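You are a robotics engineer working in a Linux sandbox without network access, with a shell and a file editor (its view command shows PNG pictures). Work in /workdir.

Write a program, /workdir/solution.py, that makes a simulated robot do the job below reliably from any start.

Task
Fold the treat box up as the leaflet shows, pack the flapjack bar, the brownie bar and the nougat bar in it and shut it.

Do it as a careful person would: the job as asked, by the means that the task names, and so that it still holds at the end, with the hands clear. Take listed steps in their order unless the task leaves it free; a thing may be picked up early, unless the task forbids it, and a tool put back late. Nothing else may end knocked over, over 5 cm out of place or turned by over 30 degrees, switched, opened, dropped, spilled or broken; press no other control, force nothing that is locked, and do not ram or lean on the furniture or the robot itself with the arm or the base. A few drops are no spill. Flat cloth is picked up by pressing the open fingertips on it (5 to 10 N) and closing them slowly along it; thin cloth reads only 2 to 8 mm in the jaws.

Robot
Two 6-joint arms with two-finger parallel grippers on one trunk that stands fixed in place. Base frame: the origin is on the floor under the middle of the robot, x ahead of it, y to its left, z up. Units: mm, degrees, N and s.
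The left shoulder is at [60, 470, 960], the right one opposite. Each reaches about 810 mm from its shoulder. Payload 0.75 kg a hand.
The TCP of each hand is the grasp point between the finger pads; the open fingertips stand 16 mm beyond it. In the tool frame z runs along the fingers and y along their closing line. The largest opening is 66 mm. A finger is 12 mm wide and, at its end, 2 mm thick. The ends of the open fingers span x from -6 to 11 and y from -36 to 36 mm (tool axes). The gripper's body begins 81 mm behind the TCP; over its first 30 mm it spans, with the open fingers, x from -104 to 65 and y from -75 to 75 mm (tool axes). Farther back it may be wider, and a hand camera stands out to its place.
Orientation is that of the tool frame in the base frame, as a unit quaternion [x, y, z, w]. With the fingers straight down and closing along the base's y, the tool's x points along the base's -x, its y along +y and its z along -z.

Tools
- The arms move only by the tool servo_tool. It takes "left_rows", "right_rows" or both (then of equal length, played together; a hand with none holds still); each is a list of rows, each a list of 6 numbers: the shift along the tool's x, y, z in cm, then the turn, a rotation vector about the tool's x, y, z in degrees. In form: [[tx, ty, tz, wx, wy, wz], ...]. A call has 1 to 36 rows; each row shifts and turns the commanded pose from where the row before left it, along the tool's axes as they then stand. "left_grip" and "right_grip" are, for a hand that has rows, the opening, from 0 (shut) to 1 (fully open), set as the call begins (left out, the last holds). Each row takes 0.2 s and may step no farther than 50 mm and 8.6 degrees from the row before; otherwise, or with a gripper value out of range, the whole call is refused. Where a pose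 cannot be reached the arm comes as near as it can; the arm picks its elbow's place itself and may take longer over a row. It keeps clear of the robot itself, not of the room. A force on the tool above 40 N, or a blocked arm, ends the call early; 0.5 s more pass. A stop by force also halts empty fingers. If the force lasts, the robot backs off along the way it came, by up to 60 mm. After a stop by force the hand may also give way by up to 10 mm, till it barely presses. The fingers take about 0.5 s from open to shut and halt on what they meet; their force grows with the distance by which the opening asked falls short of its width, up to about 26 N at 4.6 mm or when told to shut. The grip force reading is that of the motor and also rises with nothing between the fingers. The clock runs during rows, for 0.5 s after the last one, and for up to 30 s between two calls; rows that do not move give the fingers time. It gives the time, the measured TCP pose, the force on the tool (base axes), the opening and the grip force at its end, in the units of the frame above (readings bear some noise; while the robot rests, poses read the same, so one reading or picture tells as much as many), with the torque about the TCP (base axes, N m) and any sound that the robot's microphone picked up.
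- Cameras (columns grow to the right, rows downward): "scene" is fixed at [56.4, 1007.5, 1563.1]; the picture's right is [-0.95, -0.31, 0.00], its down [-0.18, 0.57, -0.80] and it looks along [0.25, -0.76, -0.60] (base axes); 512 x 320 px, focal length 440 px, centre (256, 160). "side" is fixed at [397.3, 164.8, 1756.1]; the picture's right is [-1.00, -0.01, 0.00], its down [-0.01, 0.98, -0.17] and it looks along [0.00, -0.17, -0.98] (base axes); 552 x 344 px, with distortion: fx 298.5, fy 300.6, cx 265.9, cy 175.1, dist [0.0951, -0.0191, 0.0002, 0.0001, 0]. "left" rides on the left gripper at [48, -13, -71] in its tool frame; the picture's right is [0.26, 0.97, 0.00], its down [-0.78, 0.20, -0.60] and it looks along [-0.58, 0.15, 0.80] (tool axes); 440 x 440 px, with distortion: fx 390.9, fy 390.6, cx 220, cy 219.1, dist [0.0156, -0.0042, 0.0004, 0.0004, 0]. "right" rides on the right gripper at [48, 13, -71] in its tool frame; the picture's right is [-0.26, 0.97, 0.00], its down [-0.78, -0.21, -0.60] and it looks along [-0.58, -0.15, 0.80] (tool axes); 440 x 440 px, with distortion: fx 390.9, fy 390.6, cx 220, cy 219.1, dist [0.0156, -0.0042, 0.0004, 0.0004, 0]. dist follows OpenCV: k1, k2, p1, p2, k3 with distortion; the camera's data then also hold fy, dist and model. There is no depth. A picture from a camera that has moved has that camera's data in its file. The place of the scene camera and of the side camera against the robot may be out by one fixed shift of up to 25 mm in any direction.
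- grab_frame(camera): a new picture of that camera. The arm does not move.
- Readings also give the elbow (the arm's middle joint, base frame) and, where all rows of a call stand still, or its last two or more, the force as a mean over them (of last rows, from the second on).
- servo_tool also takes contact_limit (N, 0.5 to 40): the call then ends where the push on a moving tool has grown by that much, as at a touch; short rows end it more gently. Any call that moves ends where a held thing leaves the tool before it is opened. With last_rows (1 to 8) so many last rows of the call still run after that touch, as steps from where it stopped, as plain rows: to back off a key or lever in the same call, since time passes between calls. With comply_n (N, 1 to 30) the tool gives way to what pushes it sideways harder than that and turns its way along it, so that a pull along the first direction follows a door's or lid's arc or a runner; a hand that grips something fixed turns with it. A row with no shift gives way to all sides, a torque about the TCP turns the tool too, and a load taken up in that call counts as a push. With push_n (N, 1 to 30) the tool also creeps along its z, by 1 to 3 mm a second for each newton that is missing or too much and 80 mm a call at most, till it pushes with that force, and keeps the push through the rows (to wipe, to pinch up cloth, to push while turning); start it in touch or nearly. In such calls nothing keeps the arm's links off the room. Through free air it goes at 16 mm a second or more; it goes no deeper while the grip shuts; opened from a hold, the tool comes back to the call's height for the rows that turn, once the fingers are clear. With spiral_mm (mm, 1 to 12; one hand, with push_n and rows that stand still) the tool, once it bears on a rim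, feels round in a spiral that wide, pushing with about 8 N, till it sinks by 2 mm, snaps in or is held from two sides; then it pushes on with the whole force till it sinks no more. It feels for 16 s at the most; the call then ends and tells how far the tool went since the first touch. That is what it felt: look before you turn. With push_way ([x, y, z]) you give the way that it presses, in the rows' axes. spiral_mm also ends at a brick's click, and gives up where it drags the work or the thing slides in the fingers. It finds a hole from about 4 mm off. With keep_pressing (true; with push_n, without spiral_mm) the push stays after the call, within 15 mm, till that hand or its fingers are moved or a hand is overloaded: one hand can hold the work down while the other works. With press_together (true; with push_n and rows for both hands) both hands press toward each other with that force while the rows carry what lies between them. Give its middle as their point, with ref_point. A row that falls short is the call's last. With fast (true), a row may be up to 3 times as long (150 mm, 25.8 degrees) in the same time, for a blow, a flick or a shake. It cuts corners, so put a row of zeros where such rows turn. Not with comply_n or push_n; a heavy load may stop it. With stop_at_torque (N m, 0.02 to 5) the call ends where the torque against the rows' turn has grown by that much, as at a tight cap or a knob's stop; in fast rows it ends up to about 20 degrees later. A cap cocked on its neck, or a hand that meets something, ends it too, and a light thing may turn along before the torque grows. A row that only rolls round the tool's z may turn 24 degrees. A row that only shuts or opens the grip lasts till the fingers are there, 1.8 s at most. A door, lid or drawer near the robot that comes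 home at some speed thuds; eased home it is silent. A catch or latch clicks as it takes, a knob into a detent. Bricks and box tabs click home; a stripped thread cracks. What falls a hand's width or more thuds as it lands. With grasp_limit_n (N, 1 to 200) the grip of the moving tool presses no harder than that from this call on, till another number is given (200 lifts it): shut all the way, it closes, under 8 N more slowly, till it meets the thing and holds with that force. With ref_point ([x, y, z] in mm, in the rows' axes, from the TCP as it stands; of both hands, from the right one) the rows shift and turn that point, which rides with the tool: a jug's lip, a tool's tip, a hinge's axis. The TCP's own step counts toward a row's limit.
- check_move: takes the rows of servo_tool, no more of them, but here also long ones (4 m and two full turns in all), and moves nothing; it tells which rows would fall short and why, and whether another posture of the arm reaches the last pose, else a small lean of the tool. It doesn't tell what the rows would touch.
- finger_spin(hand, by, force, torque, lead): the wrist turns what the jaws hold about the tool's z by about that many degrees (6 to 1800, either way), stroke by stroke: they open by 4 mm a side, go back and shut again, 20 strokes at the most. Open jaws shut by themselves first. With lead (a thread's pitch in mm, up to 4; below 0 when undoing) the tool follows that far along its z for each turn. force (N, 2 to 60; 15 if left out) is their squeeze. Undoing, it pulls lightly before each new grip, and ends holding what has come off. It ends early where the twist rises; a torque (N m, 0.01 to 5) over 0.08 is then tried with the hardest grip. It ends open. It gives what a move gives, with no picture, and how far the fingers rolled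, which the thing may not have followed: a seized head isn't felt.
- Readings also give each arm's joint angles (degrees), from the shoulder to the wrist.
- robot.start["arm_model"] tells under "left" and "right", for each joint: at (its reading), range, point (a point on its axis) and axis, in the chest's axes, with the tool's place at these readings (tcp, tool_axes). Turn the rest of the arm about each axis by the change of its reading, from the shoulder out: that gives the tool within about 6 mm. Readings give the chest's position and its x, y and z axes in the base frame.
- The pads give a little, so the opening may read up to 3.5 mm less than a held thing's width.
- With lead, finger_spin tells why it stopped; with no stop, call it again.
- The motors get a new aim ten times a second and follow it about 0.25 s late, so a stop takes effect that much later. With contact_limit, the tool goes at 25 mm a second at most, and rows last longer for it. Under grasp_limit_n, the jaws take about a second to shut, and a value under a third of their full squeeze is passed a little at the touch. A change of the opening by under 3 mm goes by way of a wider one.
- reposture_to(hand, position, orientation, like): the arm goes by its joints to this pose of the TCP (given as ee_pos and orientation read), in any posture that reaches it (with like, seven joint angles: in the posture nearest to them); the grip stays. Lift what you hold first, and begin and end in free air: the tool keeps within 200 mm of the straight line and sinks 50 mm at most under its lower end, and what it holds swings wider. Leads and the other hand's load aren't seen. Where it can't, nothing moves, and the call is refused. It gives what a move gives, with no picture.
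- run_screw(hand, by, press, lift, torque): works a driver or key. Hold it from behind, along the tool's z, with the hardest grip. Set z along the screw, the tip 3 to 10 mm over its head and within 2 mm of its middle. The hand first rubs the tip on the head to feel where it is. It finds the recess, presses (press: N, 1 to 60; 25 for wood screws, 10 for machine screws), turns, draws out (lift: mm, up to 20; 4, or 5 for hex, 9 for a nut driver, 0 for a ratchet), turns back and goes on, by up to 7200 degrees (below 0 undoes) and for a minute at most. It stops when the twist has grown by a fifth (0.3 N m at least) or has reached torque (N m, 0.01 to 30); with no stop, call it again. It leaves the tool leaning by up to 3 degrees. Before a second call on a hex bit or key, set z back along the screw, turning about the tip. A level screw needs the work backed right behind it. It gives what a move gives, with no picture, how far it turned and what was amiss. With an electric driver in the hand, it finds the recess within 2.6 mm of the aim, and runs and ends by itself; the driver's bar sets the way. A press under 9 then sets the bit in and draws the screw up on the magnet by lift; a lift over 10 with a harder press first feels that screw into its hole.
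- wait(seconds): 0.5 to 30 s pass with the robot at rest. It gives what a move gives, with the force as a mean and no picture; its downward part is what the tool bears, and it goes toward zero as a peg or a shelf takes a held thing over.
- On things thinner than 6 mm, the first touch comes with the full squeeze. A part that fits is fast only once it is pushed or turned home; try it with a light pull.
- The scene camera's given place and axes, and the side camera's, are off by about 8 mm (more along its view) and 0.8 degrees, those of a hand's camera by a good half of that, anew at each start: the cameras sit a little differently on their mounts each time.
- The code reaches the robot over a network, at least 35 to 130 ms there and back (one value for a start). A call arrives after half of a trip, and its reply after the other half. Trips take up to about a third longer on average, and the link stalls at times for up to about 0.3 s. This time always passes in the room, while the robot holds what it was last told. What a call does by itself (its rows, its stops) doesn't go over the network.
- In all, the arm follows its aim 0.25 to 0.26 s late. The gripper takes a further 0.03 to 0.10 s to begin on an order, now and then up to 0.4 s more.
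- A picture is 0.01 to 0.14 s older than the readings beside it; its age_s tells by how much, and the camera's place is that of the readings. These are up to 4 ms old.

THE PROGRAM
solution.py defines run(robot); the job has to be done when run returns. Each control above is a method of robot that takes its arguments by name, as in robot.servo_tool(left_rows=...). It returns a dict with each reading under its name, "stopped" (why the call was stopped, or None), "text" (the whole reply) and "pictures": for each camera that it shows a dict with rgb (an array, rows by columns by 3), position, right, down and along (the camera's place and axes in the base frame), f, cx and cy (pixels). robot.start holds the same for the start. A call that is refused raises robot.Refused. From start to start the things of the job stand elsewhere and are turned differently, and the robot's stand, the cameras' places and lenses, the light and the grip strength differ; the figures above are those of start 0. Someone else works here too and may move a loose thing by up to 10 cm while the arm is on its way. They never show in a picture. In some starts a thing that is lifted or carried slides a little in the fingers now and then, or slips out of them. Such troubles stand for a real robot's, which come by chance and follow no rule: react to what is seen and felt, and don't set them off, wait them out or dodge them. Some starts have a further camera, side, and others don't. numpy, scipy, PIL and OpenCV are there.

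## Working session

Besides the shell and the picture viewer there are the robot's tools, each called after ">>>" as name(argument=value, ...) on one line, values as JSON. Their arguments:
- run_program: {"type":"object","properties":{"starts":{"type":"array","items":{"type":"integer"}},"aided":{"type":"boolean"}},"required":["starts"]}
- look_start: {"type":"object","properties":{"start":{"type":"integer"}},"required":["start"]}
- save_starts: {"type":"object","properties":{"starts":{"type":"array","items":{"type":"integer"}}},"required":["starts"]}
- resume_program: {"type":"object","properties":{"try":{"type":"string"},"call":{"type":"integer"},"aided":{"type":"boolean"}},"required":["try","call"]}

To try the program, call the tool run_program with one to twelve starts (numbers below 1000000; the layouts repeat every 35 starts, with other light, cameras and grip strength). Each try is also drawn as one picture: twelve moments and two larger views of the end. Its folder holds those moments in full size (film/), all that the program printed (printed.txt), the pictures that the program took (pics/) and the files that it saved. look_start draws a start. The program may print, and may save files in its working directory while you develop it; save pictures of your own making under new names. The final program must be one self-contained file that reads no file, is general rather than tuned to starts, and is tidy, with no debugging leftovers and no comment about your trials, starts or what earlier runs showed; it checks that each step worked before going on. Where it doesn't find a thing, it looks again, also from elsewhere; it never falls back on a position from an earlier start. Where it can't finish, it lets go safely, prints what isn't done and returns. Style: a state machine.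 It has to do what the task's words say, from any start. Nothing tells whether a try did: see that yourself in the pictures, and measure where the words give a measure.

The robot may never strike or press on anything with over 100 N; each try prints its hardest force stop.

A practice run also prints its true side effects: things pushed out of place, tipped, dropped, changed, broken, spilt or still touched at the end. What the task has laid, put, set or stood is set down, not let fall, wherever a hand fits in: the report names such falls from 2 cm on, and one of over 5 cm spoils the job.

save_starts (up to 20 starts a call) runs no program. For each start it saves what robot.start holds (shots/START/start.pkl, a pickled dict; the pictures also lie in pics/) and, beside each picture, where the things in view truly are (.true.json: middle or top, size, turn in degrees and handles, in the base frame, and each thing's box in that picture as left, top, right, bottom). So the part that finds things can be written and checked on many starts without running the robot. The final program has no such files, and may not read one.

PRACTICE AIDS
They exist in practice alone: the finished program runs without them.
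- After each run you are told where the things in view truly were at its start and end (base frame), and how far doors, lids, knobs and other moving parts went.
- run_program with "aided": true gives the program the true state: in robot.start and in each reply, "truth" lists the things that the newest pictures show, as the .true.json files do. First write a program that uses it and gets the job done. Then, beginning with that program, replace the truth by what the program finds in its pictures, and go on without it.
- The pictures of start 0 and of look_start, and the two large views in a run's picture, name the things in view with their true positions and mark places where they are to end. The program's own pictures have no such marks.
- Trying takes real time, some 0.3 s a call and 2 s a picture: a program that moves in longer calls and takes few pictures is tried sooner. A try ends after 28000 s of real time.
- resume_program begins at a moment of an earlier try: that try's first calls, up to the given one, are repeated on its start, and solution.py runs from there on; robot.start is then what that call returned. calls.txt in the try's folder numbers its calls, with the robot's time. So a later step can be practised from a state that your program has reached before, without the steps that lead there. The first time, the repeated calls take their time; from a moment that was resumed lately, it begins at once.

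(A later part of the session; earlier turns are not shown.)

```bash
cd /workdir && cat src/dev2.py && cat src/eyes.py
```

```text
"dev harness: logging, truth, checkpoints"
import pickle,copy,time,traceback,os
from rig import *
np.set_printoptions(suppress=True,linewidth=200,precision=1)
SH={'left side':'L','right side':'R','left front ear':'LF','right front ear':'RF','left back ear':'LB','right back ear':'RB','front wall':'F','wall top':'T','inner wall':'I','back wall':'B','lid':'lid','left lid wing':'LW','right lid wing':'RW','lid flap':'flap'}
class Spy:
    def __init__(s,robot):
        s.robot=robot; s.start=robot.start; s.Refused=robot.Refused; s.n=0; s.T={}; s.f=open('out.txt','w'); s.last=s.start; s.upd(s.start)
    def upd(s,r):
        s.seen={t['name']:t for t in r.get('truth',[])}; s.T.update(s.seen)
    def p(s,*a): print(*a,file=s.f,flush=True)
    def __getattr__(s,name):
        f=getattr(s.robot,name)
        def g(**k):
            r=f(**k); s.n+=1; s.upd(r)
            if name!='grab_frame':
                s.last=r
                extra=[l for l in r['text'].split('\n') if not l.startswith(('left_','right_','left joints allow','right joints allow','chest','clock','stops so'))]
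                extra=[l for l in extra if name!='wait' or 'stop' in l or 'back' in l or 'ound' in l or 'click' in l]
                if extra: s.p('   !!',s.n,extra)
            return r
        return g
    def state(s,names=None):
        t=s.seen.get('treat box')
        return ('%s %d%s '%([int(v) for v in t['centre'][:2]],t['yaw'],' tilt%s'%t['tilt'] if t['tilt'] else '') if t else '')+' '.join('%s=%.0f'%(v,s.seen['treat box '+k]['now']) for k,v in SH.items() if 'treat box '+k in s.seen and (abs(s.seen['treat box '+k]['now'])>1.5 if names is None else k in names))
WATCH={'press_front':['front wall','wall top','inner wall'],'crease_front':['wall top','inner wall'],'close_front':['front wall','wall top','inner wall','left side','right side','left front ear','right front ear'],'fold_lid_edges':['left lid wing','right lid wing','lid flap'],'fold_back':['back wall','lid','lid flap'],'shut_box':['back wall','lid','lid flap','left lid wing','right lid wing'],'survey':[],'find_bars':[],'clear_table':[],'pack_bars':[]}
def note(rig,tag,arm=None):
    s=rig.robot
    if isinstance(tag,tuple):
        kind=tag[0]
        if kind=='state':
            job=tag[1]; rig.watch=WATCH.get(job.state); rig.robot=None; pickle.dump(job,open('job%d.pkl'%s.n,'wb')); rig.robot=s
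            s.p('##',s.n,job.state,'t=%d'%s.last['clock'],'real %d'%(time.time()-s.t0))
            if job.state in s.until: raise Stop()
            return
        if kind=='picture': return s.grab_frame(camera='scene') and None
        if kind=='look':
            _,job,hand,ps,b,shown,due=tag; t=true_box(rig,None) if s.T else b
            record(rig,job.loose,ps,[job.eyes.casts[n] for n in (hand.name,*job.eyes.set_right)],before=job.box,truth=t)
            return s.p(s.n,'LOOK',np.int32(b.place),b.place-t.place,' '.join('%s=%d/%d'%(SH[k],round(t.angles[k]),round(b.angles[k])) for k in SH if abs(b.angles[k]-t.angles[k])>5 and 'treat box '+k in s.seen or any(k in g for g in job.loose)),'%.2f'%(shown/due))
        if kind=='worktop':
            import worktop as W
            _,job,ps,vs=tag; record(rig,'w',ps+vs,[job.eyes.casts[n] for n in job.eyes.fixed+['left','right']]); os.rename('look%d.pkl'%s.n,'worktop.pkl')
            return s.p('corner',job.worktop.corner,[W.table_corner(p) for p in ps+vs],'place',job.worktop.place,'clutter',len(rig.clutter),'leaflet',rig.leaflet.mean(0),s.T.get('box leaflet',{}).get('centre'),s.T.get('box leaflet',{}).get('yaw'),'box',job.box.place)
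        if kind=='calibrated':
            if s.T: rig.G=gauge(s,rig.box)
            return
        if kind=='bar':
            b=tag[1]; t=s.seen.get(b.name); o=''
            if t:
                c=apply(rig.G,t['centre']); o='err %s z %.0f tilt %s'%(np.r_[b.place[:2]-c[:2],wrap(2*(b.place[2]-t['yaw']-np.degrees(np.arctan2(rig.G[1,0],rig.G[0,0]))))/2],t['centre'][2],t['tilt'])
            tag='BAR %s %s %s %s %s'%(b.name[0],tag[2],np.int32(b.place),o,np.round(b.report,2).tolist() if tag[2] in('aim','unseen','located','moved') else '')
        if kind=='stage':
            if not getattr(rig,'detail',1): return
            tag='stage %.0f lean %.0f gap %.0f anchor %s'%(*tag[2:],tag[1].anchor_now())
    s.p(s.n,tag,*(['e',apply(arm.pose,TIP)-apply(arm.goal,TIP),'g %.1f/%.0f'%(arm.gap,arm.squeeze),'F',np.round(s.last[arm.name+'_ft_force']).astype(int)] if arm else []),s.state(getattr(rig,'watch',None)))
class Stop(Exception): pass
def drive(robot,resume=None,until=(),prep=None):
    import job as J,glob
    spy=Spy(robot); spy.until=until; spy.t0=time.time()
    if resume:
        j=pickle.load(open(glob.glob('/workdir/runs/%s/job%d.pkl'%resume)[0],'rb')); j.rig.robot=spy; spy.n=resume[1]; j.__dict__.setdefault('full_strokes',Counter()); j.rig.__dict__.setdefault('clicks',0)
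    else: j=J.Job(spy)
    if prep: prep(j)
    try: j.run()
    except Stop: pass
    except Exception: spy.p('CRASH',traceback.format_exc()[-900:])
    spy.p('## END',spy.n,j.state,'real %d cpu %d'%(time.time()-spy.t0,time.process_time()))
Rig.note=note
def truth_box(spy,box,cam='side'):
    from scipy.optimize import least_squares
    if cam:
        spy.grab_frame(camera=cam)
    for k in SH:
        if 'treat box '+k in spy.T: box.angles[k]=spy.T['treat box '+k]['now']
    t=spy.T['treat box']; x0=np.array([*t['centre'][:2],t['yaw']])
    def res(x):
        box.place=x; F=panel_frames(box.pose,box.angles)
        return np.concatenate([(x-x0)*(1 if 'treat box' in spy.seen else .01)]+[apply(F[k],(PANELS[k].outline.min(0)+PANELS[k].outline.max(0))/2)[:2]-spy.seen['treat box '+k]['centre'][:2] for k in SH if 'treat box '+k in spy.seen])
    box.place=least_squares(res,x0,loss='cauchy').x
def save(rig,*things):
    r=rig.robot; rig.robot=None; pickle.dump((rig,things),open('state%d.pkl'%r.n,'wb')); rig.robot=r; r.p('## checkpoint',r.n)
def load(spy,run,n):
    rig,things=pickle.load(open('/workdir/runs/%s/state%d.pkl'%(run,n),'rb')); rig.robot=spy; spy.n=n; return (rig,*things)
CAL={27:([-8.25,2.32,-1.28,1.26,-.4,.22,-3.65,-2.28,-2.0],[4.61,-2.75,-1.19,-.36,-.18,-.02,1.74,.9,1.7]),4:([-6.03,-1.29,-1.7,.92,-.24,-.1,-2.32,-1.01,-1.9],[-2.84,.27,-.04,.84,.24,-.2,-2.62,-.82,.2])}

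def recentre(rig,box,place,drag):
    truth_box(rig.robot,box); d=box.place-place
    if np.hypot(*d[:2])>14 or abs(d[2])>5: drag(rig,box,place); truth_box(rig.robot,box)

def gauge(spy,box):
    "remember the transform from truth to the calibrated frame"
    t=Box(); truth_box(spy,t); return box.pose@inverse(t.pose)
def true_box(rig,cam='side'):
    t=Box(); truth_box(rig.robot,t,cam); T=rig.G@t.pose
    t.place=np.r_[T[:2,3],np.degrees(np.arctan2(T[1,0],T[0,0]))]; return t
def record(rig,tag,pictures,casts,**more):
    pickle.dump(dict(tag=tag,pics=[({**p.data,'rgb':np.uint8(p.data['rgb'])},p.camera,c) for p,c in zip(pictures,casts)],**more),open('look%d.pkl'%rig.robot.n,'wb'))
def revive(spy,run,n,now=None):
    rig,*things=load(spy,run,n)
    if now:
        spy.n=now
        for a in rig.arms: a.read(spy.start); a.restart()
    return (rig,*things)
def which(robot,*cases):
    "pick the checkpoint whose clock matches"
    import re
    def t(c): return int(re.search(r'## %d \w+ t=(\d+)'%c[1],open('/workdir/runs/%s/out.txt'%c[0]).read()).group(1))
    return min(cases,key=lambda c:abs(t(c)+.5-robot.start['clock']))
from edges import *

# ---------------------------------------------------------------- looking

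ERROR_SIZES = np.array([5, 5, 2, 1, 0.5, 0.5, 2.5, 2, 2, 4, 4, 6, 0.4, 0.4, 0.4])
WORKTOP = grid_points(np.arange(270, 580, 10), np.arange(-200, 450, 10)) + [0, 0, TABLE]
LEAFLET_SPOTS = ((590, 0), (590, 230))


def leaflet_shape(width=424.0, height=304.0, step=19.0):
    points = grid_points(np.arange(-1.5 * step, height + 2 * step, step), np.arange(-12.5, 13) * step)
    inside = (abs(points[:, 0] - height / 2) < height / 2) & (abs(points[:, 1]) < width / 2)
    points = np.where(points[:, :1] < 0, points, points @ rot_y(60))
    return points[inside], points[~inside]


def blank_and_table(box):
    return apply(box.pose, np.r_[BLANK_SHAPE[0][::3], BLANK_SHAPE[1]])


def bearing(arm, point):
    return np.degrees(np.arctan2(point[1] - arm.shoulder[1], point[0] - arm.shoulder[0]))


class Eyes:
    """The cameras: where they sit (those of the hands in the tool frame) and how they tint things."""

    def __init__(self, rig):
        self.rig, self.casts = rig, {}
        self.cameras = {name: camera_frame(data) for name, data in rig.robot.start['pictures'].items()}
        self.fixed = [name for name in ('scene', 'side') if name in self.cameras]
        self.set_right = []     # the fixed cameras whose true places are known
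        for arm in rig.arms:
            self.cameras[arm.name] = inverse(arm.pose) @ self.cameras[arm.name]

    def hand_camera(self, arm, q, errors):
        return arm.chain(q, errors)[0] @ nudged(self.cameras[arm.name], errors[9:])

    def grab(self, name, camera):
        return Picture(self.rig.robot.grab_frame(camera=name)['pictures'][name], camera, self.casts.get(name))

    def from_hand(self, arm):
        return self.grab(arm.name, self.hand_camera(arm, arm.q, arm.errors))

    def from_aside(self):
        """A picture from one of the fixed cameras that are set right, if there is one."""
        return [self.grab(name, self.cameras[name]) for name in self.set_right[:1]]

    def from_afar(self):
        return [self.grab(name, self.cameras[name]) for name in self.fixed]

    def viewpoints(self, arm, target, distance):
        """Poses in which a hand's camera looks down at a target, each with its line of sight."""
        mount = self.cameras[arm.name]
        for swing, lean, roll in product((-40, -20, 0, 20, 40), (5, 20, 33, 45), range(-135, 181, 45)):
            R = leaning(bearing(arm, target) + swing, lean, roll)
            sight = R @ mount[:3, :3] @ unit([0, -0.12, 1])
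            if sight[2] < -0.62:
                yield frame(target - distance * sight - R @ mount[:3, 3], R), sight

    def look_at(self, arm, target, distance=370.0, slant=0.0):
        """A picture from a hand over the target, with so much slant of the line of sight away from the robot."""
        ways = [(8 * (sight[0] - slant) ** 2 + 2 * sight[1] ** 2, [T]) for T, sight in self.viewpoints(arm, target, distance)]
        T, = self.rig.easiest(arm, ways, as_balls(self.rig.box.raised_points(), 30))
        self.rig.park(self.rig.other(arm))
        self.rig.travel(arm, T, FULL_GAP)
        return self.from_hand(arm)

    def overview(self, spots):
        """Pictures from high over some spots on the table, each from the nearer hand."""
        pictures = []
        for x, y in spots:
            arm = self.rig.left if y > 100 else self.rig.right
            pictures.append(self.look_at(arm, np.array([x, y, TABLE]), 520, max(x - 400, 0) / 600))
            if self.casts.get(arm.name) is None:
                self.learn_cast(arm.name, pictures[-1:], WORKTOP)
        return pictures

    def seek_blank(self, name, picture):
        self.learn_cast(name, [picture], WORKTOP)
        return max((search([picture], 'card', BLANK_SHAPE, [420, 60, turn], (200, 320, 90), (20, 20, 10)) for turn in (0, 180)),
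                   key=lambda found: found[1])

    def find_blank(self, box, by_hand):
        """Find the flat blank: with the fixed camera that shows it best, else from both hands. Tells whether it was found."""
        box.place, match = max(map(self.seek_blank, self.fixed, self.from_afar()), key=lambda found: found[1])
        self.rig.note('blank %s %.2f' % (box.place, match))
        if match > 0.6 and not by_hand:
            return True
        places, matches = zip(*[self.seek_blank(arm.name, self.look_at(arm, WORKTOP.mean(0), 540)) for arm in self.rig.arms])
        self.rig.note('by hand %s %s' % (places, np.round(matches, 2).tolist()))
        box.place = np.mean(places, 0)
        return min(matches) > 0.3 and (np.ptp(places, 0) < (150, 150, 25)).all()

    def place_fixed_cameras(self, box):
        """Set the fixed cameras right by the flat blank. Gives their pictures."""
        self.rig.park(*self.rig.arms)
        pictures, self.set_right = self.from_afar(), []
        for name, picture in zip(self.fixed, pictures):
            if place_camera(picture, box, True) is not None:
                self.set_right.append(name)
                self.cameras[name] = picture.camera
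                self.learn_cast(name, [picture], blank_and_table(box))
            picture.camera = self.cameras[name]
            self.rig.note('%s %s' % (name, getattr(picture, 'report', None)))
        return pictures

    def find_leaflet(self, pictures):
        """Find the leaflet, which the hands have to keep clear of: in some pictures, else also from the hands."""
        def seek(pictures):
            return search(pictures, 'paper', leaflet_shape(), [650, 100, 0], (120, 255, 40), (15, 15, 8))

        place, match = max((seek([picture]) for picture in pictures), key=lambda found: found[1])
        self.rig.note('leaflet %s %.2f' % (place, match))
        if match < 0.7:
            place, match = seek(pictures + self.overview(LEAFLET_SPOTS))
            self.rig.note('leaflet by hand %s %.2f' % (place, match))
        self.rig.leaflet = apply(on_table(place), leaflet_shape()[0])

    def varied_views(self, arm, box, count):
        """Joint angles for views of the blank in postures that differ as much as they can."""
        poses = [T for along, distance in ((-60, 300), (40, 400), (190, 300))
                 for T, _ in self.viewpoints(arm, apply(box.pose, [0, along, 0]), distance)]
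        poses = [T for T in poses if apply(T, TIP)[2] > TABLE + 110 and self.rig.strain(arm, [T], as_balls(self.rig.leaflet, 45)) < 0.1]
        if len(poses) < count:
            raise Trouble('the %s hand cannot get a view of the blank' % arm.name)
        joints = np.array([arm.joints_for(T) for T in poses]) * [3, 2, 1.5, 1, 1.5, 0.5]
        chosen = [cdist(joints, [joints.mean(0)]).argmin()]
        while len(chosen) < count:
            chosen.append(cdist(joints, joints[chosen]).min(1).argmax())
        return [arm.joints_for(poses[i]) for i in sorted(chosen, key=lambda i: joints[i, 5])]

    def calibrate(self, box):
        """Learn the arms' errors and the blank's true place from views of the blank. Tells whether the views agree."""
        views = []
        for arm in self.rig.arms:
            self.rig.park(self.rig.other(arm))
            for q in self.varied_views(arm, box, 10):
                self.rig.travel(arm, arm.chain(q)[0], FULL_GAP)
                self.rig.wait(0.5)
                views.append((arm, arm.q, self.from_hand(arm)))
        return any(self.fit_views(box, views) for _ in range(2))

    def fit_views(self, box, views):
        first, on_hand = box.place.copy(), []
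        for arm in self.rig.arms:
            self.learn_cast(arm.name, [picture for by, _, picture in views if by is arm], blank_and_table(box))
        for arm, q, picture in views[::2]:
            picture.camera = self.cameras[arm.name]
            weight = place_on_hand(picture)
            if weight is not None:
                on_hand.append((arm, None, picture.camera, whitening(weight, 1.0, 1.0)))
        for turn in range(3):
            sightings = []
            for arm, q, picture in views:
                picture.camera = self.hand_camera(arm, q, arm.errors)
                weight = place_camera(picture, box, turn == 0)
                if weight is not None:
                    sightings.append((arm, q, inverse(box.pose) @ picture.camera, whitening(weight, 0.4, 0.08)))
            for noise in (60, 15, 3)[turn:]:
                misses = self.adjust(box, first, sightings + on_hand, noise)
        for arm in self.rig.arms:
            self.learn_cast(arm.name, [picture for by, _, picture in views if by is arm], blank_and_table(box))
        self.rig.note('misses %s' % np.round(misses, 1))
        return all(sum(miss < 9 and by is arm for miss, (by, *_) in zip(misses, sightings)) >= 7 for arm in self.rig.arms)

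    def learn_cast(self, name, pictures, points):
        self.casts[name] = cast_of(pictures, points) or self.casts.get(name)
        for picture in pictures:
            picture.sort_colours(self.casts[name])

    def adjust(self, box, first, sightings, noise):
        """Fit the errors and the blank's place to where the cameras were sighted. Gives how ill each sighting fits."""
        arms = self.rig.arms

        def misses(change):
            errors = {arm: arm.errors + part for arm, part in zip(arms, change[:30].reshape(2, 15))}
            place, rows = box.place + change[30:], []
            for arm, q, seen, weight in sightings:
                miss = inverse(seen) @ (nudged(self.cameras[arm.name], errors[arm][9:]) if q is None else
                                        inverse(on_table(place, CARD / 2)) @ self.hand_camera(arm, q, errors[arm]))
                rows.append(weight @ np.r_[miss[:3, 3], np.degrees(miss[[2, 0, 1], [1, 2, 0]])])
            return np.concatenate(rows + [errors[arm] / ERROR_SIZES for arm in arms] + [(place - first) / [25, 25, 2]])

        change, _, left = refine(misses, 33, np.full(33, 1000.0), noise)
        box.place = box.place + change[30:]
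        for arm, part in zip(arms, change[:30].reshape(2, 15)):
            arm.errors = arm.errors + part
            arm.goal = arm.chain(arm.goal_q)[0]
        return np.linalg.norm(left[:6 * len(sightings)].reshape(-1, 6), axis=1)


def whitening(weight, shift, turn):
    """What scales a camera's miss to its usual size, given the weight of the evidence and a least doubt."""
    return np.linalg.inv(np.linalg.cholesky(np.linalg.inv(weight + 0.01 * np.eye(6)) + np.diag(np.repeat([shift, turn], 3) ** 2)))
```

```bash
cd /workdir && sed -n 300,375p runs/084_start120/out.txt | cut -c1-240; ls runs/084_start120/pics | tail -30 | tr '\n' ' '
```

```text
708 stage 62 lean 9 gap 66 anchor [35.9  1.   0.8] e [-1.3  1.1 -1. ] g 64.5/0 F [-11   6  25] [409, 27] 0 LW=62 RW=94 flap=1
710 stage 62 lean 9 gap 66 anchor [36.   1.1  0.7] e [-1.1  1.2 -1.2] g 64.2/0 F [-11   4  25] [409, 27] 0 LW=62 RW=94 flap=1
711 stage 72 lean 17 gap 58 anchor [35.6  0.8  0.8] e [-1.6  1.  -1.7] g 56.5/0 F [-12   5  26] [408, 27] 0 LW=72 RW=94 flap=1
712 stage 83 lean 28 gap 55 anchor [36.1  0.7  1.4] e [-1.1  0.8 -1.6] g 53.8/0 F [-9  4 23] [409, 26] 0 LW=83 RW=94 flap=1
713 stage 94 lean 36 gap 51 anchor [36.2  0.7  1.6] e [-0.8  0.7 -2.3] g 48.0/0 F [-12   6  26] [409, 26] 0 LW=96 RW=94 flap=1
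714 stage 104 lean 40 gap 45 anchor [36.4  0.9  1.8] e [-0.7  0.8 -2.3] g 42.2/0 F [-13   5  26] [409, 26] 0 LW=107 RW=94 flap=1
715 stage 115 lean 44 gap 39 anchor [35.4  0.8  2. ] e [-1.7  0.8 -2.1] g 36.0/0 F [-13   6  26] [409, 26] 0 LW=117 RW=94 flap=1
716 stage 126 lean 47 gap 32 anchor [35.5  0.5  2. ] e [-1.6  0.5 -2.4] g 29.0/0 F [-13   6  25] [409, 26] 0 LW=128 RW=94 flap=1
717 stage 137 lean 50 gap 25 anchor [35.9 -0.5  2.2] e [-1.3 -0.4 -2.3] g 22.5/0 F [-13   4  23] [409, 26] 0 LW=139 RW=94 flap=1
718 stage 147 lean 50 gap 19 anchor [35.3 -0.5  2.3] e [-2.  -0.4 -2. ] g 17.0/0 F [-14   6  25] [409, 26] 0 LW=148 RW=94 flap=1
719 stage 158 lean 50 gap 13 anchor [34.  -0.7  2.3] e [-3.  -0.6 -2.3] g 10.0/0 F [-15   5  24] [409, 26] 0 LW=161 RW=94 flap=1
719 top 158 50 13.1 e [-3.  -0.6 -2.3] g 10.0/0 F [-15   5  24] [409, 26] 0 LW=161 RW=94 flap=1
720 held e [-2.4 -0.8 -2. ] g 10.2/0 F [-12   4  23] [410, 26] 0 LW=161 RW=94 flap=1
726 released e [ 0.2 -0.5  0.7] g 63.2/0 F [ 0  0 -4] [410, 26] 0 LW=84 RW=94 flap=1
730 LOOK [408  26   0] [-1.3  0.9 -0.2] LW=84/82 0.78
735 LOOK [410  26   0] [0.5 1.6 0. ] LW=84/84 0.80
## 735 fold_lid_edges t=1591 real 1353
735 == left lid wing left 0 1 (0, 0) [410, 26] 0 RW=94 flap=1
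743 stage 84 lean 28 gap 64 anchor [37.4  0.4  1.4] e [-0.5  0.5 -1.2] g 63.5/0 F [-8  4 23] [410, 26] 0 LW=84 RW=94 flap=1
745 stage 84 lean 28 gap 64 anchor [37.5  0.4  1.4] e [-0.3  0.4 -1.4] g 63.2/0 F [-8  3 26] [410, 26] 0 LW=84 RW=94 flap=1
746 stage 94 lean 36 gap 51 anchor [35.1  0.6  1.6] e [-1.8  0.6 -2.4] g 47.5/0 F [-12   5  24] [409, 27] 0 LW=99 RW=94 flap=1
747 stage 104 lean 40 gap 45 anchor [35.   0.7  1.7] e [-1.7  0.7 -2.4] g 42.0/0 F [-12   5  28] [409, 27] 0 LW=109 RW=94 flap=1
748 stage 114 lean 43 gap 40 anchor [35.3  0.4  2. ] e [-1.6  0.4 -2.1] g 36.8/0 F [-13   6  26] [409, 27] 0 LW=119 RW=94 flap=1
749 stage 123 lean 47 gap 34 anchor [35.9 -0.1  2.2] e [-1.3 -0.1 -2.1] g 31.0/0 F [-11   4  24] [409, 27] 0 LW=129 RW=94 flap=1
750 stage 133 lean 49 gap 27 anchor [35.2  0.1  2.1] e [-1.8  0.1 -2.5] g 24.0/0 F [-13   6  26] [409, 27] 0 LW=139 RW=94 flap=1
751 stage 143 lean 50 gap 22 anchor [34.9  0.   2.2] e [-2.2  0.1 -2.2] g 19.0/0 F [-13   6  25] [409, 27] 0 LW=148 RW=94 flap=1
752 stage 152 lean 50 gap 16 anchor [34.5  0.1  2.3] e [-2.5  0.1 -2.3] g 13.5/0 F [-14   5  24] [409, 27] 0 LW=158 RW=94 flap=1
753 stage 162 lean 50 gap 11 anchor [34.2  0.1  2.1] e [-2.8  0.1 -2.5] g 7.5/0 F [-14   6  25] [409, 26] 0 LW=167 RW=94 flap=1
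753 top 162 50 10.6 e [-2.8  0.1 -2.5] g 7.5/0 F [-14   6  25] [409, 26] 0 LW=167 RW=94 flap=1
754 held e [-2.4 -0.1 -2.4] g 7.5/0 F [-10   2  24] [409, 26] 0 LW=167 RW=94 flap=1
760 released e [ 0.   0.7 -1.4] g 58.2/0 F [-1  0 -5] [409, 27] 0 LW=97 RW=94 flap=1
764 LOOK [407  27   0] [-0.6  0.8 -0.3] LW=97/94 0.80
## 764 fold_lid_edges t=1646 real 1408
764 == lid flap left 0 -1 (0, 0) [409, 27] 0 LW=97 RW=94 flap=1
770 stage 0 lean -2 gap 66 anchor [20.4  0.7  0.9] e [ 0.5  1.3 -0.6] g 66.0/0 F [-4  3 24] [409, 27] 0 LW=97 RW=94 flap=1
772 stage 0 lean -2 gap 66 anchor [20.4  0.4  0.6] e [ 0.3  1.3 -0.8] g 66.0/0 F [-6  4 25] [409, 27] 0 LW=97 RW=94 flap=1
773 shut 61.6 lean -2.3 e [ 0.5  4.6 -0.8] g 64.8/6 F [-6  7 24] [409, 29] 0 LW=97 RW=94 flap=1
775 top 56 34 54.0 e [ 0.9  8.6 -2. ] g 47.5/7 F [-8 11 22] [409, 30] 0 LW=97 RW=94 flap=51
776 held e [ 1.1  8.3 -2.4] g 47.5/8 F [-6 10 22] [409, 30] 0 LW=97 RW=94 flap=51
780 released e [ 3.5  1.  -1.2] g 66.0/0 F [-1  1 -4] [409, 19] 0 LW=97 RW=94 flap=26
784 LOOK [408  19   0] [-0.9  1.2  0. ] flap=26/25 0.75
789 LOOK [409  18   0] [0.6 0.1 0.2] LF=90/84 flap=26/79 0.81
## 789 fold_lid_edges t=1699 real 1464
795 LOOK [409  19   0] [0.1 0.8 0. ] LW=97/97 RW=94/95 flap=26/80 0.75
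801 LOOK [409  17   0] [ 0.6 -0.2  0.2] LF=90/84 LW=97/98 RW=94/95 flap=26/78 0.82
## 801 fold_back t=1741 real 1499
808 flap held e [ 2.9 -2.1  0.5] g 0.0/26 F [-2  1  3] [410, 20] 0 lid=-0 flap=26
810 raised e [ 1.6 -0.7  1.6] g 0.0/26 F [-6  9 -1] [410, 21] 0 B=0 lid=-0
814 back released e [0.  2.  1.9] g 66.0/0 F [ 0  0 -4] [410, 20] 0 B=-0
819 LOOK [410  19   0] [0.3 1.3 0. ] LF=90/83 B=0/0 lid=0/0 0.78
824 LOOK [409  18   0] [-0.2  0.4 -0. ] LF=90/84 B=0/-1 lid=0/1 0.77
829 LOOK [409  20   0] [-0.2  1.6 -0. ] LF=90/84 B=0/0 lid=0/-1 flap=26/79 0.81
## 829 fold_back t=1816 real 1577
835 flap held e [ 2.7 -0.8  0. ] g 0.0/26 F [-3  1  3] [412, 22] 0 lid=-0 flap=21
837 raised e [ 0.3 -1.   1.1] g 0.0/25 F [-6 11  0] [412, 22] 0 B=0 lid=-0
841 back released e [ 0.2 -0.9  1. ] g 66.0/0 F [ 0  0 -5] [412, 22] 0 B=0
846 LOOK [411  21   0] [0.2 0.6 0.2] LF=90/83 B=0/0 lid=0/0 0.80
## 846 fold_back t=1855 real 1626
852 flap held e [ 3.9 -0.7 -0.4] g 0.0/26 F [-3  0  4] [412, 23] 0 lid=-0 flap=20
854 raised e [ 0.5 -0.9  0.2] g 0.0/26 F [-6 11 -2] [412, 23] 1 B=0 lid=-0
858 back released e [ 1.6 -0.6  1.2] g 66.0/0 F [ 1  0 -4] [412, 23] 0 B=0
862 LOOK [412  21   0] [ 0.9  0.2 -0. ] LF=90/83 RF=90/95 T=90/84 B=0/0 lid=0/-1 0.80
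## 862 fold_back t=1892 real 1672
868 flap held e [ 2.5 -1.7  0.2] g 0.0/26 F [-3  0  3] [413, 24] 1 lid=-0 flap=20
870 raised e [ 0.5 -1.3  0.8] g 0.0/26 F [-7 12 -1] [413, 24] 1 B=0 lid=-0
874 back released e [-0.7 -0.5  1. ] g 65.8/0 F [ 0  2 -3] [413, 24] 1 B=0
879 LOOK [414  22   0] [ 1.7 -0.2  0.2] LF=90/83 RF=90/96 T=90/83 B=0/0 lid=0/0 0.80
## 879 fold_back t=1929 real 1716
885 flap held e [ 1.9 -1.2 -0.6] g 0.0/26 F [-4  1  3] [413, 25] 1 lid=-0 flap=20
887 raised e [ 0.8 -1.1  1.6] g 0.0/26 F [-6 11  0] [413, 25] 1 B=0 lid=-0
891 back released e [-0.4  0.1  1.9] g 66.0/0 F [-1  0 -4] [412, 24] 1 B=-0
896 LOOK [412  24   0] [0.5 1.2 0. ] LF=90/83 RF=90/97 T=90/82 B=0/1 lid=0/-1 0.81
## 896 fold_back t=1967 real 1759
896 GIVEUP lifting the lid [412, 24] 1 B=-0
## END 897 done real 1763 cpu 46
846_scene.json 846_scene.png 863_right.json 863_right.png 864_scene.json 864_scene.png 868_left.json 868_left.png 869_scene.json 869_scene.png 873_right.json 873_right.png 874_scene.json 874_scene.png 890_right.json 890_right.png 891_scene.json 891_scene.png 906_right.json 906_right.png 907_scene.json 907_scene.png 923_right.json 923_right.png 924_scene.json 924_scene.png 940_right.json 940_right.png 941_scene.json 941_scene.png 
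```

```bash
cd /workdir && cat src/edges.py src/fold.py
```

```text
from picture import *

# ---------------------------------------------------------------- the box in pictures

def blank_map():
    """The number (from 1) of the panel at each square millimetre of the flat blank."""
    numbers = np.zeros((1000, 1000), np.uint8)
    for number, panel in enumerate(PANELS.values()):
        cv2.fillPoly(numbers, [np.int32(np.rint(panel.outline[:, :2] + 500))], number + 1)
    return numbers


def panel_at(points):
    column, row = np.moveaxis(np.clip(np.rint(points[..., :2] + 500), 0, 999).astype(int), -1, 0)
    return BLANK_MAP[row, column]


def blank_edges(step=5.0):
    """Rows of: panel, whether on its crease, a point on its edge, the direction along it and the direction out."""
    rows = []
    for number, (name, panel) in enumerate(PANELS.items()):
        children = [i + 1 for i, other in enumerate(PANELS.values()) if other.parent == name]
        for a, b in zip(panel.outline, np.roll(panel.outline, -1, 0)):
            along, count = unit(b - a), int(np.linalg.norm(b - a) / step)
            outward = np.cross(along, [0, 0, 1])
            for point in np.linspace(a, b, 2 * count + 1)[1::2]:
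                if panel_at(point + 2 * outward) not in children:
                    on_crease = panel.parent is not None and abs(apply(inverse(panel.hinge), point)[0]) < 0.1
                    rows.append([number, on_crease, *point, *along, *outward])
    return np.array(rows)


BLANK_MAP = blank_map()
BLANK_EDGES = blank_edges()
NEAR_BLANK = grid_points(np.arange(-420, 420, 20.0), np.arange(-420, 480, 20.0)) @ rot_z(20)


def shape_of(inside):
    """Of the points near the blank, those inside a figure and those just around it."""
    return NEAR_BLANK[inside], NEAR_BLANK[~inside & (cdist(NEAR_BLANK, NEAR_BLANK[inside]).min(1) < 30)]


BLANK_SHAPE = shape_of(panel_at(NEAR_BLANK) > 0)


def hits_card(frames, eye, points, within=np.inf):
    """Whether the lines of sight to some points meet the card, up to so many times their length."""
    hit = np.zeros(len(points), bool)
    for number, T in enumerate(frames):
        start, ways = apply(inverse(T), eye), (points - eye) @ T[:3, :3]
        share = -start[2] / (ways[:, 2] + 1e-9)
        hit |= (share > 0) & (share < within) & (panel_at(start + share[:, None] * ways) == number + 1)
    return hit


def frames_of(box):
    return np.array(list(panel_frames(box.pose, box.angles).values()))


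def trace_box(picture, box, reach, kinds, panels=PANELS):
    """The box's edges as found near where they should show: panel, point on it, pixel, direction across, strength, kind."""
    frames, eye = frames_of(box), picture.camera[:3, 3]
    edges = BLANK_EDGES[np.array([name in panels for name in PANELS])[BLANK_EDGES[:, 0].astype(int)]]
    panel, on_crease = edges[:, 0].astype(int), edges[:, 1] > 0
    turns = frames[panel, :3, :3]
    points, along, outward = [np.einsum('nij,nj->ni', turns, edges[:, i:i + 3]) for i in (2, 5, 8)]
    points += frames[panel, :3, 3]
    sight, normal = points - eye, turns[:, :, 2]
    far = np.linalg.norm(sight, axis=1)
    aside = np.cross(along, sight)
    aside *= (np.sign(np.sum(aside * outward, 1)) / np.linalg.norm(aside, axis=1))[:, None]
    clear = ~hits_card(frames, eye, points + aside * (3 + 3 * far / picture.focal[0])[:, None])
    flat = np.array([name in WIDE_CREASES and abs(box.angles[name]) < 4 for name in PANELS])[panel]
    folded = np.array([name in CREASES and abs(box.angles[name]) > 25 for name in PANELS])[panel]
    facing = np.where(on_crease, -np.sum(normal * sight, 1), np.sum(normal * aside, 1))
    offset = CARD / 2 * np.where((on_crease & clear)[:, None], aside, normal * np.sign(facing)[:, None])
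    seen = ~hits_card(frames, eye, points + offset, 1 - 6 / far)
    sorts = {'outline': clear, 'crease': on_crease & flat & ~clear,
             'shade': ~clear & np.where(on_crease, folded, points[:, 2] > TABLE + 10)}
    found = []
    for kind in kinds:
        use = np.flatnonzero(seen & sorts[kind])
        pixels, across, strength = picture.trace(kind, (points + offset)[use], along[use], aside[use], reach)
        local = edges[use, 2:5] + np.einsum('nji,nj->ni', turns[use], offset[use])
        found.append(np.c_[panel[use], local, pixels, across, strength, np.full(len(use), kind == 'shade')][strength >= 0])
    return np.concatenate(found)


WIDE_CREASES = [name for name in CREASES if name not in FRONT]


def edge_misses(picture, camera, frames, found):
    T = frames[found[:, 0].astype(int)]
    points = np.einsum('nij,nj->ni', T[:, :3, :3], found[:, 1:4]) + T[:, :3, 3]
    return np.sum((picture.project(points, camera) - found[:, 4:6]) * found[:, 6:8], 1)


def place_camera(picture, box, roughly_known):
    """Put a picture's camera where the flat blank shows it to be. Gives the weight of that evidence, or None."""
    if roughly_known:
        seeming, _ = search([picture], 'card', BLANK_SHAPE, box.place, (60, 60, 9), (12, 12, 3))
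        picture.camera = box.pose @ inverse(on_table(seeming, CARD / 2)) @ picture.camera
    frames, scale = frames_of(box), picture.scale_at(box.pose[:3, 3])
    for reach in np.maximum(np.array([16, 10] * roughly_known + [7, 4, 4]) * min(scale, 1.1), 2.5):
        found = trace_box(picture, box, reach, ['outline'] + ['crease'] * bool(reach < 8 and scale > 0.7))
        found = found[found[:, 8] > 1]
        if len(found) < 50:
            return None
        change, weight, left = refine(lambda x: edge_misses(picture, nudged(picture.camera, x), frames, found),
                                      6, [10, 10, 10, 2, 2, 2], reach / 5)
        picture.camera = nudged(picture.camera, change)
    picture.report = (len(found), np.median(np.abs(left)))
    return weight if np.median(np.abs(left)) < 0.6 else None


def agreement(pictures, box, panels=PANELS):
    """How many points of the box's edges show where they should, and how many should."""
    frames, shown, due = frames_of(box), 0.0, 1e-6
    for picture in pictures:
        found = trace_box(picture, box, 4, ('outline', 'shade'), panels)
        worth = np.where(found[:, 9] > 0, 0.5, 1)
        shown += worth @ ((found[:, 8] > 1) * np.exp(-(edge_misses(picture, picture.camera, frames, found) / 2.5) ** 2))
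        due += worth.sum()
    return shown, due


def covering(picture, vote, box):
    """By how many square centimetres card outweighs other things where the box should show."""
    area = np.zeros(vote.shape, np.uint8)
    for T, panel in zip(frames_of(box), PANELS.values()):
        cv2.fillPoly(area, [np.int32(16 * np.clip(picture.project(apply(T, panel.outline)), -2000, 2000))], 1, shift=4)
    return vote[area > 0].sum() / (10 * picture.scale_at(box.pose[:3, 3])) ** 2


def card_outside(picture, box):
    """The square centimetres of card that show just around a shut box."""
    shut, around = [picture.area_of(apply(box.pose, np.array(list(product((-1, 1), (-1, 1), (0, 1)))) * (98 + more, 88 + more, 52)))
                    for more in (8, 50)]
    return np.sum(picture.colours['card'] & ~picture.dark & around & ~shut) / (10 * picture.scale_at(box.pose[:3, 3])) ** 2


def fit_box(pictures, box, doubts, reaches):
    """Refine the box's place, and the angles that are in doubt, by its edges."""
    def changed(change):
        return box.but(box.place + change[:3], {name: box.angles[name] + by for name, by in zip(doubts, change[3:])})

    def misses(change):
        frames = frames_of(changed(change))
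        return np.concatenate([edge_misses(picture, picture.camera, frames, rows) * (rows[:, 8] > 1) / (1 + rows[:, 9])
                               for picture, rows in zip(pictures, found)])

    scales = [picture.scale_at(box.pose[:3, 3]) for picture in pictures]
    for reach in reaches:
        found = [trace_box(picture, box, max(reach * scale, 2.5), ['outline'] + ['shade', 'crease'][:(reach < 7) * (1 + (scale > 0.7))])
                 for picture, scale in zip(pictures, scales)]
        box = changed(refine(misses, 3 + len(doubts), [10, 10, 3, *doubts.values()], reach / 5)[0])
    return box


def track_box(pictures, box, loose, spans=(48, 48, 9)):
    """The box as the pictures show it: a little elsewhere, and each loose group of panels at one of some angles."""
    shadow = hits_card(frames_of(box), pictures[0].camera[:3, 3], apply(box.pose, NEAR_BLANK))
    place, _ = search(pictures[:1], 'card', shape_of(shadow), box.place, spans, (12, 12, 3))
    box = max((fit_box(pictures, guess, {}, (12, 8, 5)) for guess in (box, box.but(place))), key=lambda b: agreement(pictures, b)[0])
    views = [(picture, picture.vote('card')) for picture in pictures]
    for group in loose:
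        box = max((box.but(box.place, dict(zip(group, angles))) for angles in product(*group.values())),
                  key=lambda b: np.dot(agreement(pictures, b), (1, -0.3)) + 0.7 * sum(covering(*view, b) for view in views))
    doubts = {name: 1.0 for name in CREASES if box.angles[name] > 10}
    return fit_box(pictures, box, {**doubts, **{name: 8.0 for group in loose for name in group}}, (5, 4, 3))


def fingertip_edges():
    """Points on the open fingers' outline, with the directions along and out of it (tool frame)."""
    rows = []
    for s in (1, -1):
        rows += [[x, s * 33, 16, 1, 0, 0, 0, -s, 1] for x in np.linspace(0.6, 6.4, 8)]
        for corner, along, outward, length in (([-1.3, s * 33, 16], [-0.352, s * 0.096, -1], [-1, -s, 0], 24),
                                               ([8.4, s * 35.5, 16], [0.212, s * 0.409, -1], [1, 0, 0], 12)):
            rows += [[*(corner + back * np.array(along)), *along, *outward] for back in np.linspace(2, length, 10)]
    return np.split(np.array(rows), 3, axis=1)


def place_on_hand(picture):
    """Put a picture's camera where the open fingers show it to be on the hand. Gives the weight of that evidence."""
    points, along, outward = fingertip_edges()
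    for reach in (60, 40, 25, 15, 8, 4, 3):
        pixels, across, strength = picture.trace('finger', points, along, outward, reach)
        change, weight, left = refine(lambda x: np.sum((picture.project(points, nudged(picture.camera, x)) - pixels) * across, 1)
                                      * (strength > 1), 6, [4, 4, 4, *[0.05 if reach > 10 else 0.2] * 3], reach / 4)
        picture.camera = nudged(picture.camera, change)
    picture.report = np.mean((strength > 1) & (np.abs(left) < 0.7))
    return weight if np.mean((strength > 1) & (np.abs(left) < 0.7)) > 0.7 else None
from eyes import *

# ---------------------------------------------------------------- folding a crease with one hand

LEVEL = -2.5                # the lean with one fingertip on the card and the other on the table
MOST_LEAN = 50.0
FLAT = 6.0
SLIDING = 40.0              # a panel this steep to the closing line slides along the finger
SET_TIME = 5.0


def springs_back_to(angle):
    return 0.62 * (angle - 8.7)


class Crease:
    """A hand astride a crease that lies on the table.

    One fingertip (the anchor) presses on the card beside the crease. The other takes the panel
    along as the hand leans over the anchor and closes.
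    """

    def __init__(self, arm, hinge, length, along, side, tilts, most_lean=MOST_LEAN):
        self.arm, self.length, self.side, self.tilts, self.along, self.most_lean = arm, length, side, tilts, along, most_lean
        self.hinge = hinge @ frame([0, along, 0])

    def pose(self, anchor, lean, gap, height=0.0):
        tilt = np.interp(lean, [10, self.most_lean], self.tilts)
        R = rot_y(lean) @ rot_x(tilt) @ hand_axes([0, 0, -1], [self.side, 0, 0])
        return self.hinge @ tip_pose([anchor, 0, CARD / 2 + height], R, self.side, gap)

    def anchor_now(self):
        return apply(inverse(self.hinge) @ self.arm.pose, TIP + [0, self.side * self.arm.gap / 2, 0])

    def lean_now(self):
        across = self.side * (inverse(self.hinge) @ self.arm.pose)[:3, 1]
        return np.degrees(np.arctan2(-across[2], across[0]))

    def seen_from_anchor(self, anchor, lean, angle):
        """For points on the panel's outer face: how far across the jaws and how far up the fingers they lie."""
        face = np.c_[-np.linspace(0, self.length, 50), np.zeros(50), np.full(50, -CARD / 2)] @ rot_y(angle).T
        local = (face - [anchor, 0, CARD / 2 + 2.5 * np.sin(np.radians(max(lean, 0)))]) @ rot_y(lean)
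        return -local[:, 0], local[:, 2]

    def gap_for(self, anchor, lean, angle):
        across, depth = self.seen_from_anchor(anchor, lean, angle)
        return (across - 0.096 * depth)[depth >= min(0, depth.max())].max()

    def lean_for(self, anchor, angle, depth):
        """The lean at which the panel's edge lies so far up the fingers."""
        across, height = [v[-1] for v in self.seen_from_anchor(anchor, 0, angle)]
        return np.degrees(np.arccos(np.clip(depth / np.hypot(across, height), -1, 1)) - np.arctan2(across, height))


def choose_crease(rig, hinge, length, spots, anchor, leans, obstacles=NOTHING):
    """The arm, the spot along the hinge and the tilt of the hand that suit best."""
    tilts = (0, 10, -10, 20, -20, 30, -30)
    options = sorted(product(tilts, tilts, spots, rig.arms, (1, -1)), key=lambda o: o[0] ** 2 + (o[1] - o[0]) ** 2)
    best, least = None, np.inf
    for first, last, along, arm, side in options:
        cost = (first ** 2 + (last - first) ** 2) / 600
        if cost >= least:
            break
        crease = Crease(arm, hinge, length, along, side, (first, last), leans[-1])
        poses = [crease.pose(anchor, lean, 60 - 0.8 * lean) for lean in leans]
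        cost += rig.strain(arm, [lifted(poses[0], CRUISE - TABLE)] + poses, obstacles)
        if cost < least:
            cost += abs(arm.joints_for(poses[0])[5]) / 2000 + abs(along) / 2000
        if cost < least:
            best, least = crease, cost
    if best is None:
        raise Trouble('no hand can get astride the crease')
    return best


def plan_stroke(crease, angle, top):
    """Where the anchor goes, and the stages (panel's angle, lean, gap) of a stroke."""
    anchor = min(FULL_GAP - 4.5 - crease.length * np.cos(np.radians(min(angle, 90))), 38)
    least = LEVEL if angle < FLAT else 0.0
    depth = min(crease.seen_from_anchor(anchor, least, angle)[1][-1], max(crease.length - 0.7 * anchor - 5, 10))
    lean = least if angle < SLIDING else np.clip(crease.lean_for(anchor, angle, depth + 3), 0, angle - SLIDING)
    while lean > 1 and crease.gap_for(anchor, lean, angle) > FULL_GAP - 5:
        lean -= 1
    stages = [(angle, lean, crease.gap_for(anchor, lean, angle))]
    if angle < SLIDING:
        depth = crease.seen_from_anchor(anchor, lean, angle)[1][-1]
        while lean < (32 if least < 0 else crease.most_lean - 3) and angle < min(top - 17, 100):
            angle += 4.0
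            lean = max(lean, crease.lean_for(anchor, angle, depth))
            stages.append((angle, lean, crease.gap_for(anchor, lean, angle)))
    else:
        for angle in np.linspace(angle, top, int((top - angle) / 11) + 2)[1:]:
            most = min(lean + 16, crease.most_lean, max(angle - SLIDING - 15, lean))
            lean = np.clip(crease.lean_for(anchor, angle, depth), lean, most)
            stages.append((angle, lean, crease.gap_for(anchor, lean, angle)))
    return anchor, stages


def fold_stroke(rig, crease, angle, top):
    """Fold a panel on from the angle it has, and hold it there so that the crease sets.

    A low panel's edge is wedged against the finger, so a light squeeze takes it along as far as the hand
    leans. A steep one slides along the finger and follows the closing jaws up to the top.
    Tells whether the stroke ran to its end.
    """
    arm = crease.arm
    anchor, stages = plan_stroke(crease, angle, top)
    _, lean, snug = stages[0]
    wide = min(snug + 9, FULL_GAP)
    begin = crease.pose(anchor - 1, lean, wide)
    rig.travel(arm, begin @ frame([0, 0, -12 - crease.length * np.sin(np.radians(min(angle, 90)))]), wide)
    rig.settle(arm)
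    going = rig.move(arm, begin, step=10) and rig.move(arm, crease.pose(anchor, lean, wide), force=crease.hinge[:3, :3] @ (3, 0, -24))
    rig.note(('stage', crease, angle, lean, wide), arm)
    going = going and rig.move(arm, force=arm.firm) and rig.move(arm, force=arm.firm)
    passed = stages[:1]
    rig.note(('stage', crease, angle, lean, wide), arm)
    if angle < SLIDING:
        shut = stages[-1][2] - 10
        going = going and rig.move(arm, crease.pose(anchor, lean, snug - 1), force=arm.force, gap=shut, grasp_limit_n=9, still=4)
        rig.note('shut %.1f lean %.1f' % (snug, crease.lean_now()), arm)
        easing = [(angle, lean + by, snug) for by in (0, 0, 0.3, 0.7, 1.4)]
        poses = [crease.pose(anchor, lean, gap - 2) for _, lean, gap in easing + stages[1:]]
        half, push = len(easing) + len(stages) // 2, arm.firm
        for part, share in ((poses[:half], 1.0), (poses[half:], 0.8)):
            going = going and rig.move(arm, arm.goal, *part, force=share * push, turn=4, gap=shut,
                                       grasp_limit_n=np.interp(angle, (FLAT, 20), (13, 9)))
        passed = stages[::-5][::-1]
    else:
        for reached, lean, gap in stages[1:]:
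            if going:
                going = rig.work(arm, crease.pose(anchor, lean, gap), force=arm.firm, gap=gap, turn=4, grasp_limit_n=200)
                passed.append((reached, lean, gap))
                rig.note(('stage', crease, reached, lean, gap), arm)
    rig.note('top %.0f %.0f %.1f' % passed[-1], arm)
    if going:
        rig.wait(SET_TIME)
        rig.note('held', arm)
        rig.move(arm, force=(0, 0, -8))
    for reached, lean, gap in passed[-2::-1 - (angle >= SLIDING)] or passed:
        gap = min(gap + 8, FULL_GAP)
        rig.move(arm, crease.pose(anchor, lean, gap), force=(0, 0, -5), gap=gap, turn=7, grasp_limit_n=200)
        if reached < springs_back_to(passed[-1][0]):
            break
    rig.move(arm, arm.goal, arm.goal @ frame([0, 0, -50]))
    rig.note('released', arm)
    return going
```

```bash
cd /workdir && cat t55.py; echo ------; cat t56.py; echo -----; cat sum.py; cat ed.py; nproc; ls runs | sed 's/_start.*//' | sort | uniq -c | tail -22 | tr '\n' ' '; ls runs/*/look*.pkl | sed 's/_start.*//' | sort | uniq -c | tr '\n' ' '
```

```text
import os; os.environ['OMP_NUM_THREADS']='1'; os.environ['OPENBLAS_NUM_THREADS']='1'
import sys,pickle,glob,time; sys.path.insert(0,'src')
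from job import *
from multiprocessing import Pool
EAR=range(-72,125,4)
def variants(f):
    d=pickle.load(open(f,'rb')); tag=d['tag']; t=d['truth']; box=d['before']
    name=list(tag[0])[0] if tag else None
    pictures=[Picture(*p) for p in d['pics']]
    if name in ('right back ear','right front ear'):
        kind='E'; loose=[{e:EAR} for e in EARS]+[{s:ANY_ANGLE} for s in SIDES]
    elif name=='lid flap':
        kind='W'; loose=[{e:ANY_ANGLE} for e in ('right lid wing','left lid wing','lid flap')]
    else: return None
    a=track_box(pictures,box,tag)
    names=list(dict.fromkeys(k for g in loose for k in g))
    b=track_box(pictures,a,loose); c=track_box(pictures[:1],a,loose)
    ea,eb,ec=[np.int32(np.round([x.angles[k]-t.angles[k] for k in names])) for x in (a,b,c)]
    return kind,f[14:-4],name,np.int32([t.angles[k] for k in names]),ea,eb,ec
if __name__=='__main__':
    fs=sorted(glob.glob('runs/075_*/look*.pkl')); n=0
    with Pool(2) as p:
        for r in p.imap(variants,fs):
            n+=bool(r)
            if r and max(abs(x).max() for x in r[4:])>8: print(*r)
    print(n)
------
import os; os.environ['OMP_NUM_THREADS']='1'; os.environ['OPENBLAS_NUM_THREADS']='1'
import sys,pickle,glob,time; sys.path.insert(0,'src')
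from job import *
from multiprocessing import Pool
from collections import defaultdict
def variants(f):
    d=pickle.load(open(f,'rb')); tag=d['tag']; t=d['truth']; box=d['before']
    name=list(tag[0])[0] if tag else 'drag'
    if name in EARS or name=='drag' and box.angles['front wall']<50: names=EARS+SIDES
    elif name=='lid flap': names=('right lid wing','left lid wing')
    else: return []
    pictures=[Picture(*p) for p in d['pics']]
    a=track_box(pictures,box,tag); views=[(p,p.vote('card')) for p in pictures]
    def sc(n,x):
        b=a.but(a.place,{n:x}); return np.dot(agreement(pictures, b), (1, -0.3)) + 0.7 * sum(covering(*view, b) for view in views)
    o=[]
    v='back' if 'back' in name else 'front' if 'front' in name else name
    for n in names:
        if t.angles[n]>70: o.append((v,n,'false',round(max(sc(n,x) for x in range(-72 if 'ear' in n else 0,61,6))-sc(n,a.angles[n]))))
        elif 'ear' in n and t.angles[PANELS[n].parent]>60: o.append((v,n,'true',round(max(sc(n,x) for x in range(-72,61,6))-sc(n,88))))
    return o
if __name__=='__main__':
    fs=sorted(glob.glob('runs/075_*/look*.pkl')); R=defaultdict(list)
    with Pool(2) as p:
        for r in p.imap(variants,fs):
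            for x in r: R[x[:3]].append(x[3])
    for k in sorted(R): print(k,sorted(R[k]))
-----
import sys,glob,re,itertools,os,time
for d in sorted(glob.glob('runs/%s*'%sys.argv[1])):
    L=open(d+'/out.txt').read().split('\n'); st=[l.split() for l in L if l.startswith('##')]
    o=' '.join('%s@%s*%d'%(k.replace('fold_','')[:6],g[0][1],len(g)) for k,g in ((k,list(g)) for k,g in itertools.groupby(st[:-1],lambda s:s[2])))
    print(d[5:],time.strftime('%H:%M',time.gmtime(min(map(os.path.getmtime,glob.glob(d+'/job*.pkl'))))),o,*st[-1][1:],'stops',sum('force on' in l or 'blocked' in l for l in L),'looks<.78:',sum('LOOK' in l and float(l.split()[-1])<.78 for l in L))
    for k,g in itertools.groupby([l for l in L if re.search('TROUBLE|GIVEUP|Error',l)],lambda l:l.split(' [')[0].split(' ',1)[1]):
        g=list(g); print('    ',g[0].split()[0],k[:100],'x%d'%len(g))
def sub(f,a,b,n=1):
    f='/workdir/src/'+f+'.py' if '.' not in f else f
    s=open(f).read(); assert a in s,(f,a); open(f,'w').write(s.replace(a,b) if n==0 else s.replace(a,b,n))
def cut(f,a,b,new):
    "replace from a up to (not including) b; b None: to the end"
    f='/workdir/src/'+f+'.py' if '.' not in f else f
    s=open(f).read(); i=s.index(a); j=len(s) if b is None else s.index(b,i+1); open(f,'w').write(s[:i]+new+s[j:])
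2
      6 062       1 063       1 064      12 065      12 066       3 067      12 068      12 069      12 070       1 071       1 072       1 073       1 074      12 075       1 076       1 077       1 078       1 079      12 080      12 081      10 083      10 084      74 runs/054      15 runs/061     201 runs/062       1 runs/063       1 runs/064     436 runs/065     433 runs/066     531 runs/068     191 runs/069      19 runs/071       3 runs/072       4 runs/073       4 runs/074     492 runs/075       2 runs/076       1 runs/077       2 runs/078       1 runs/079     425 runs/084 
```

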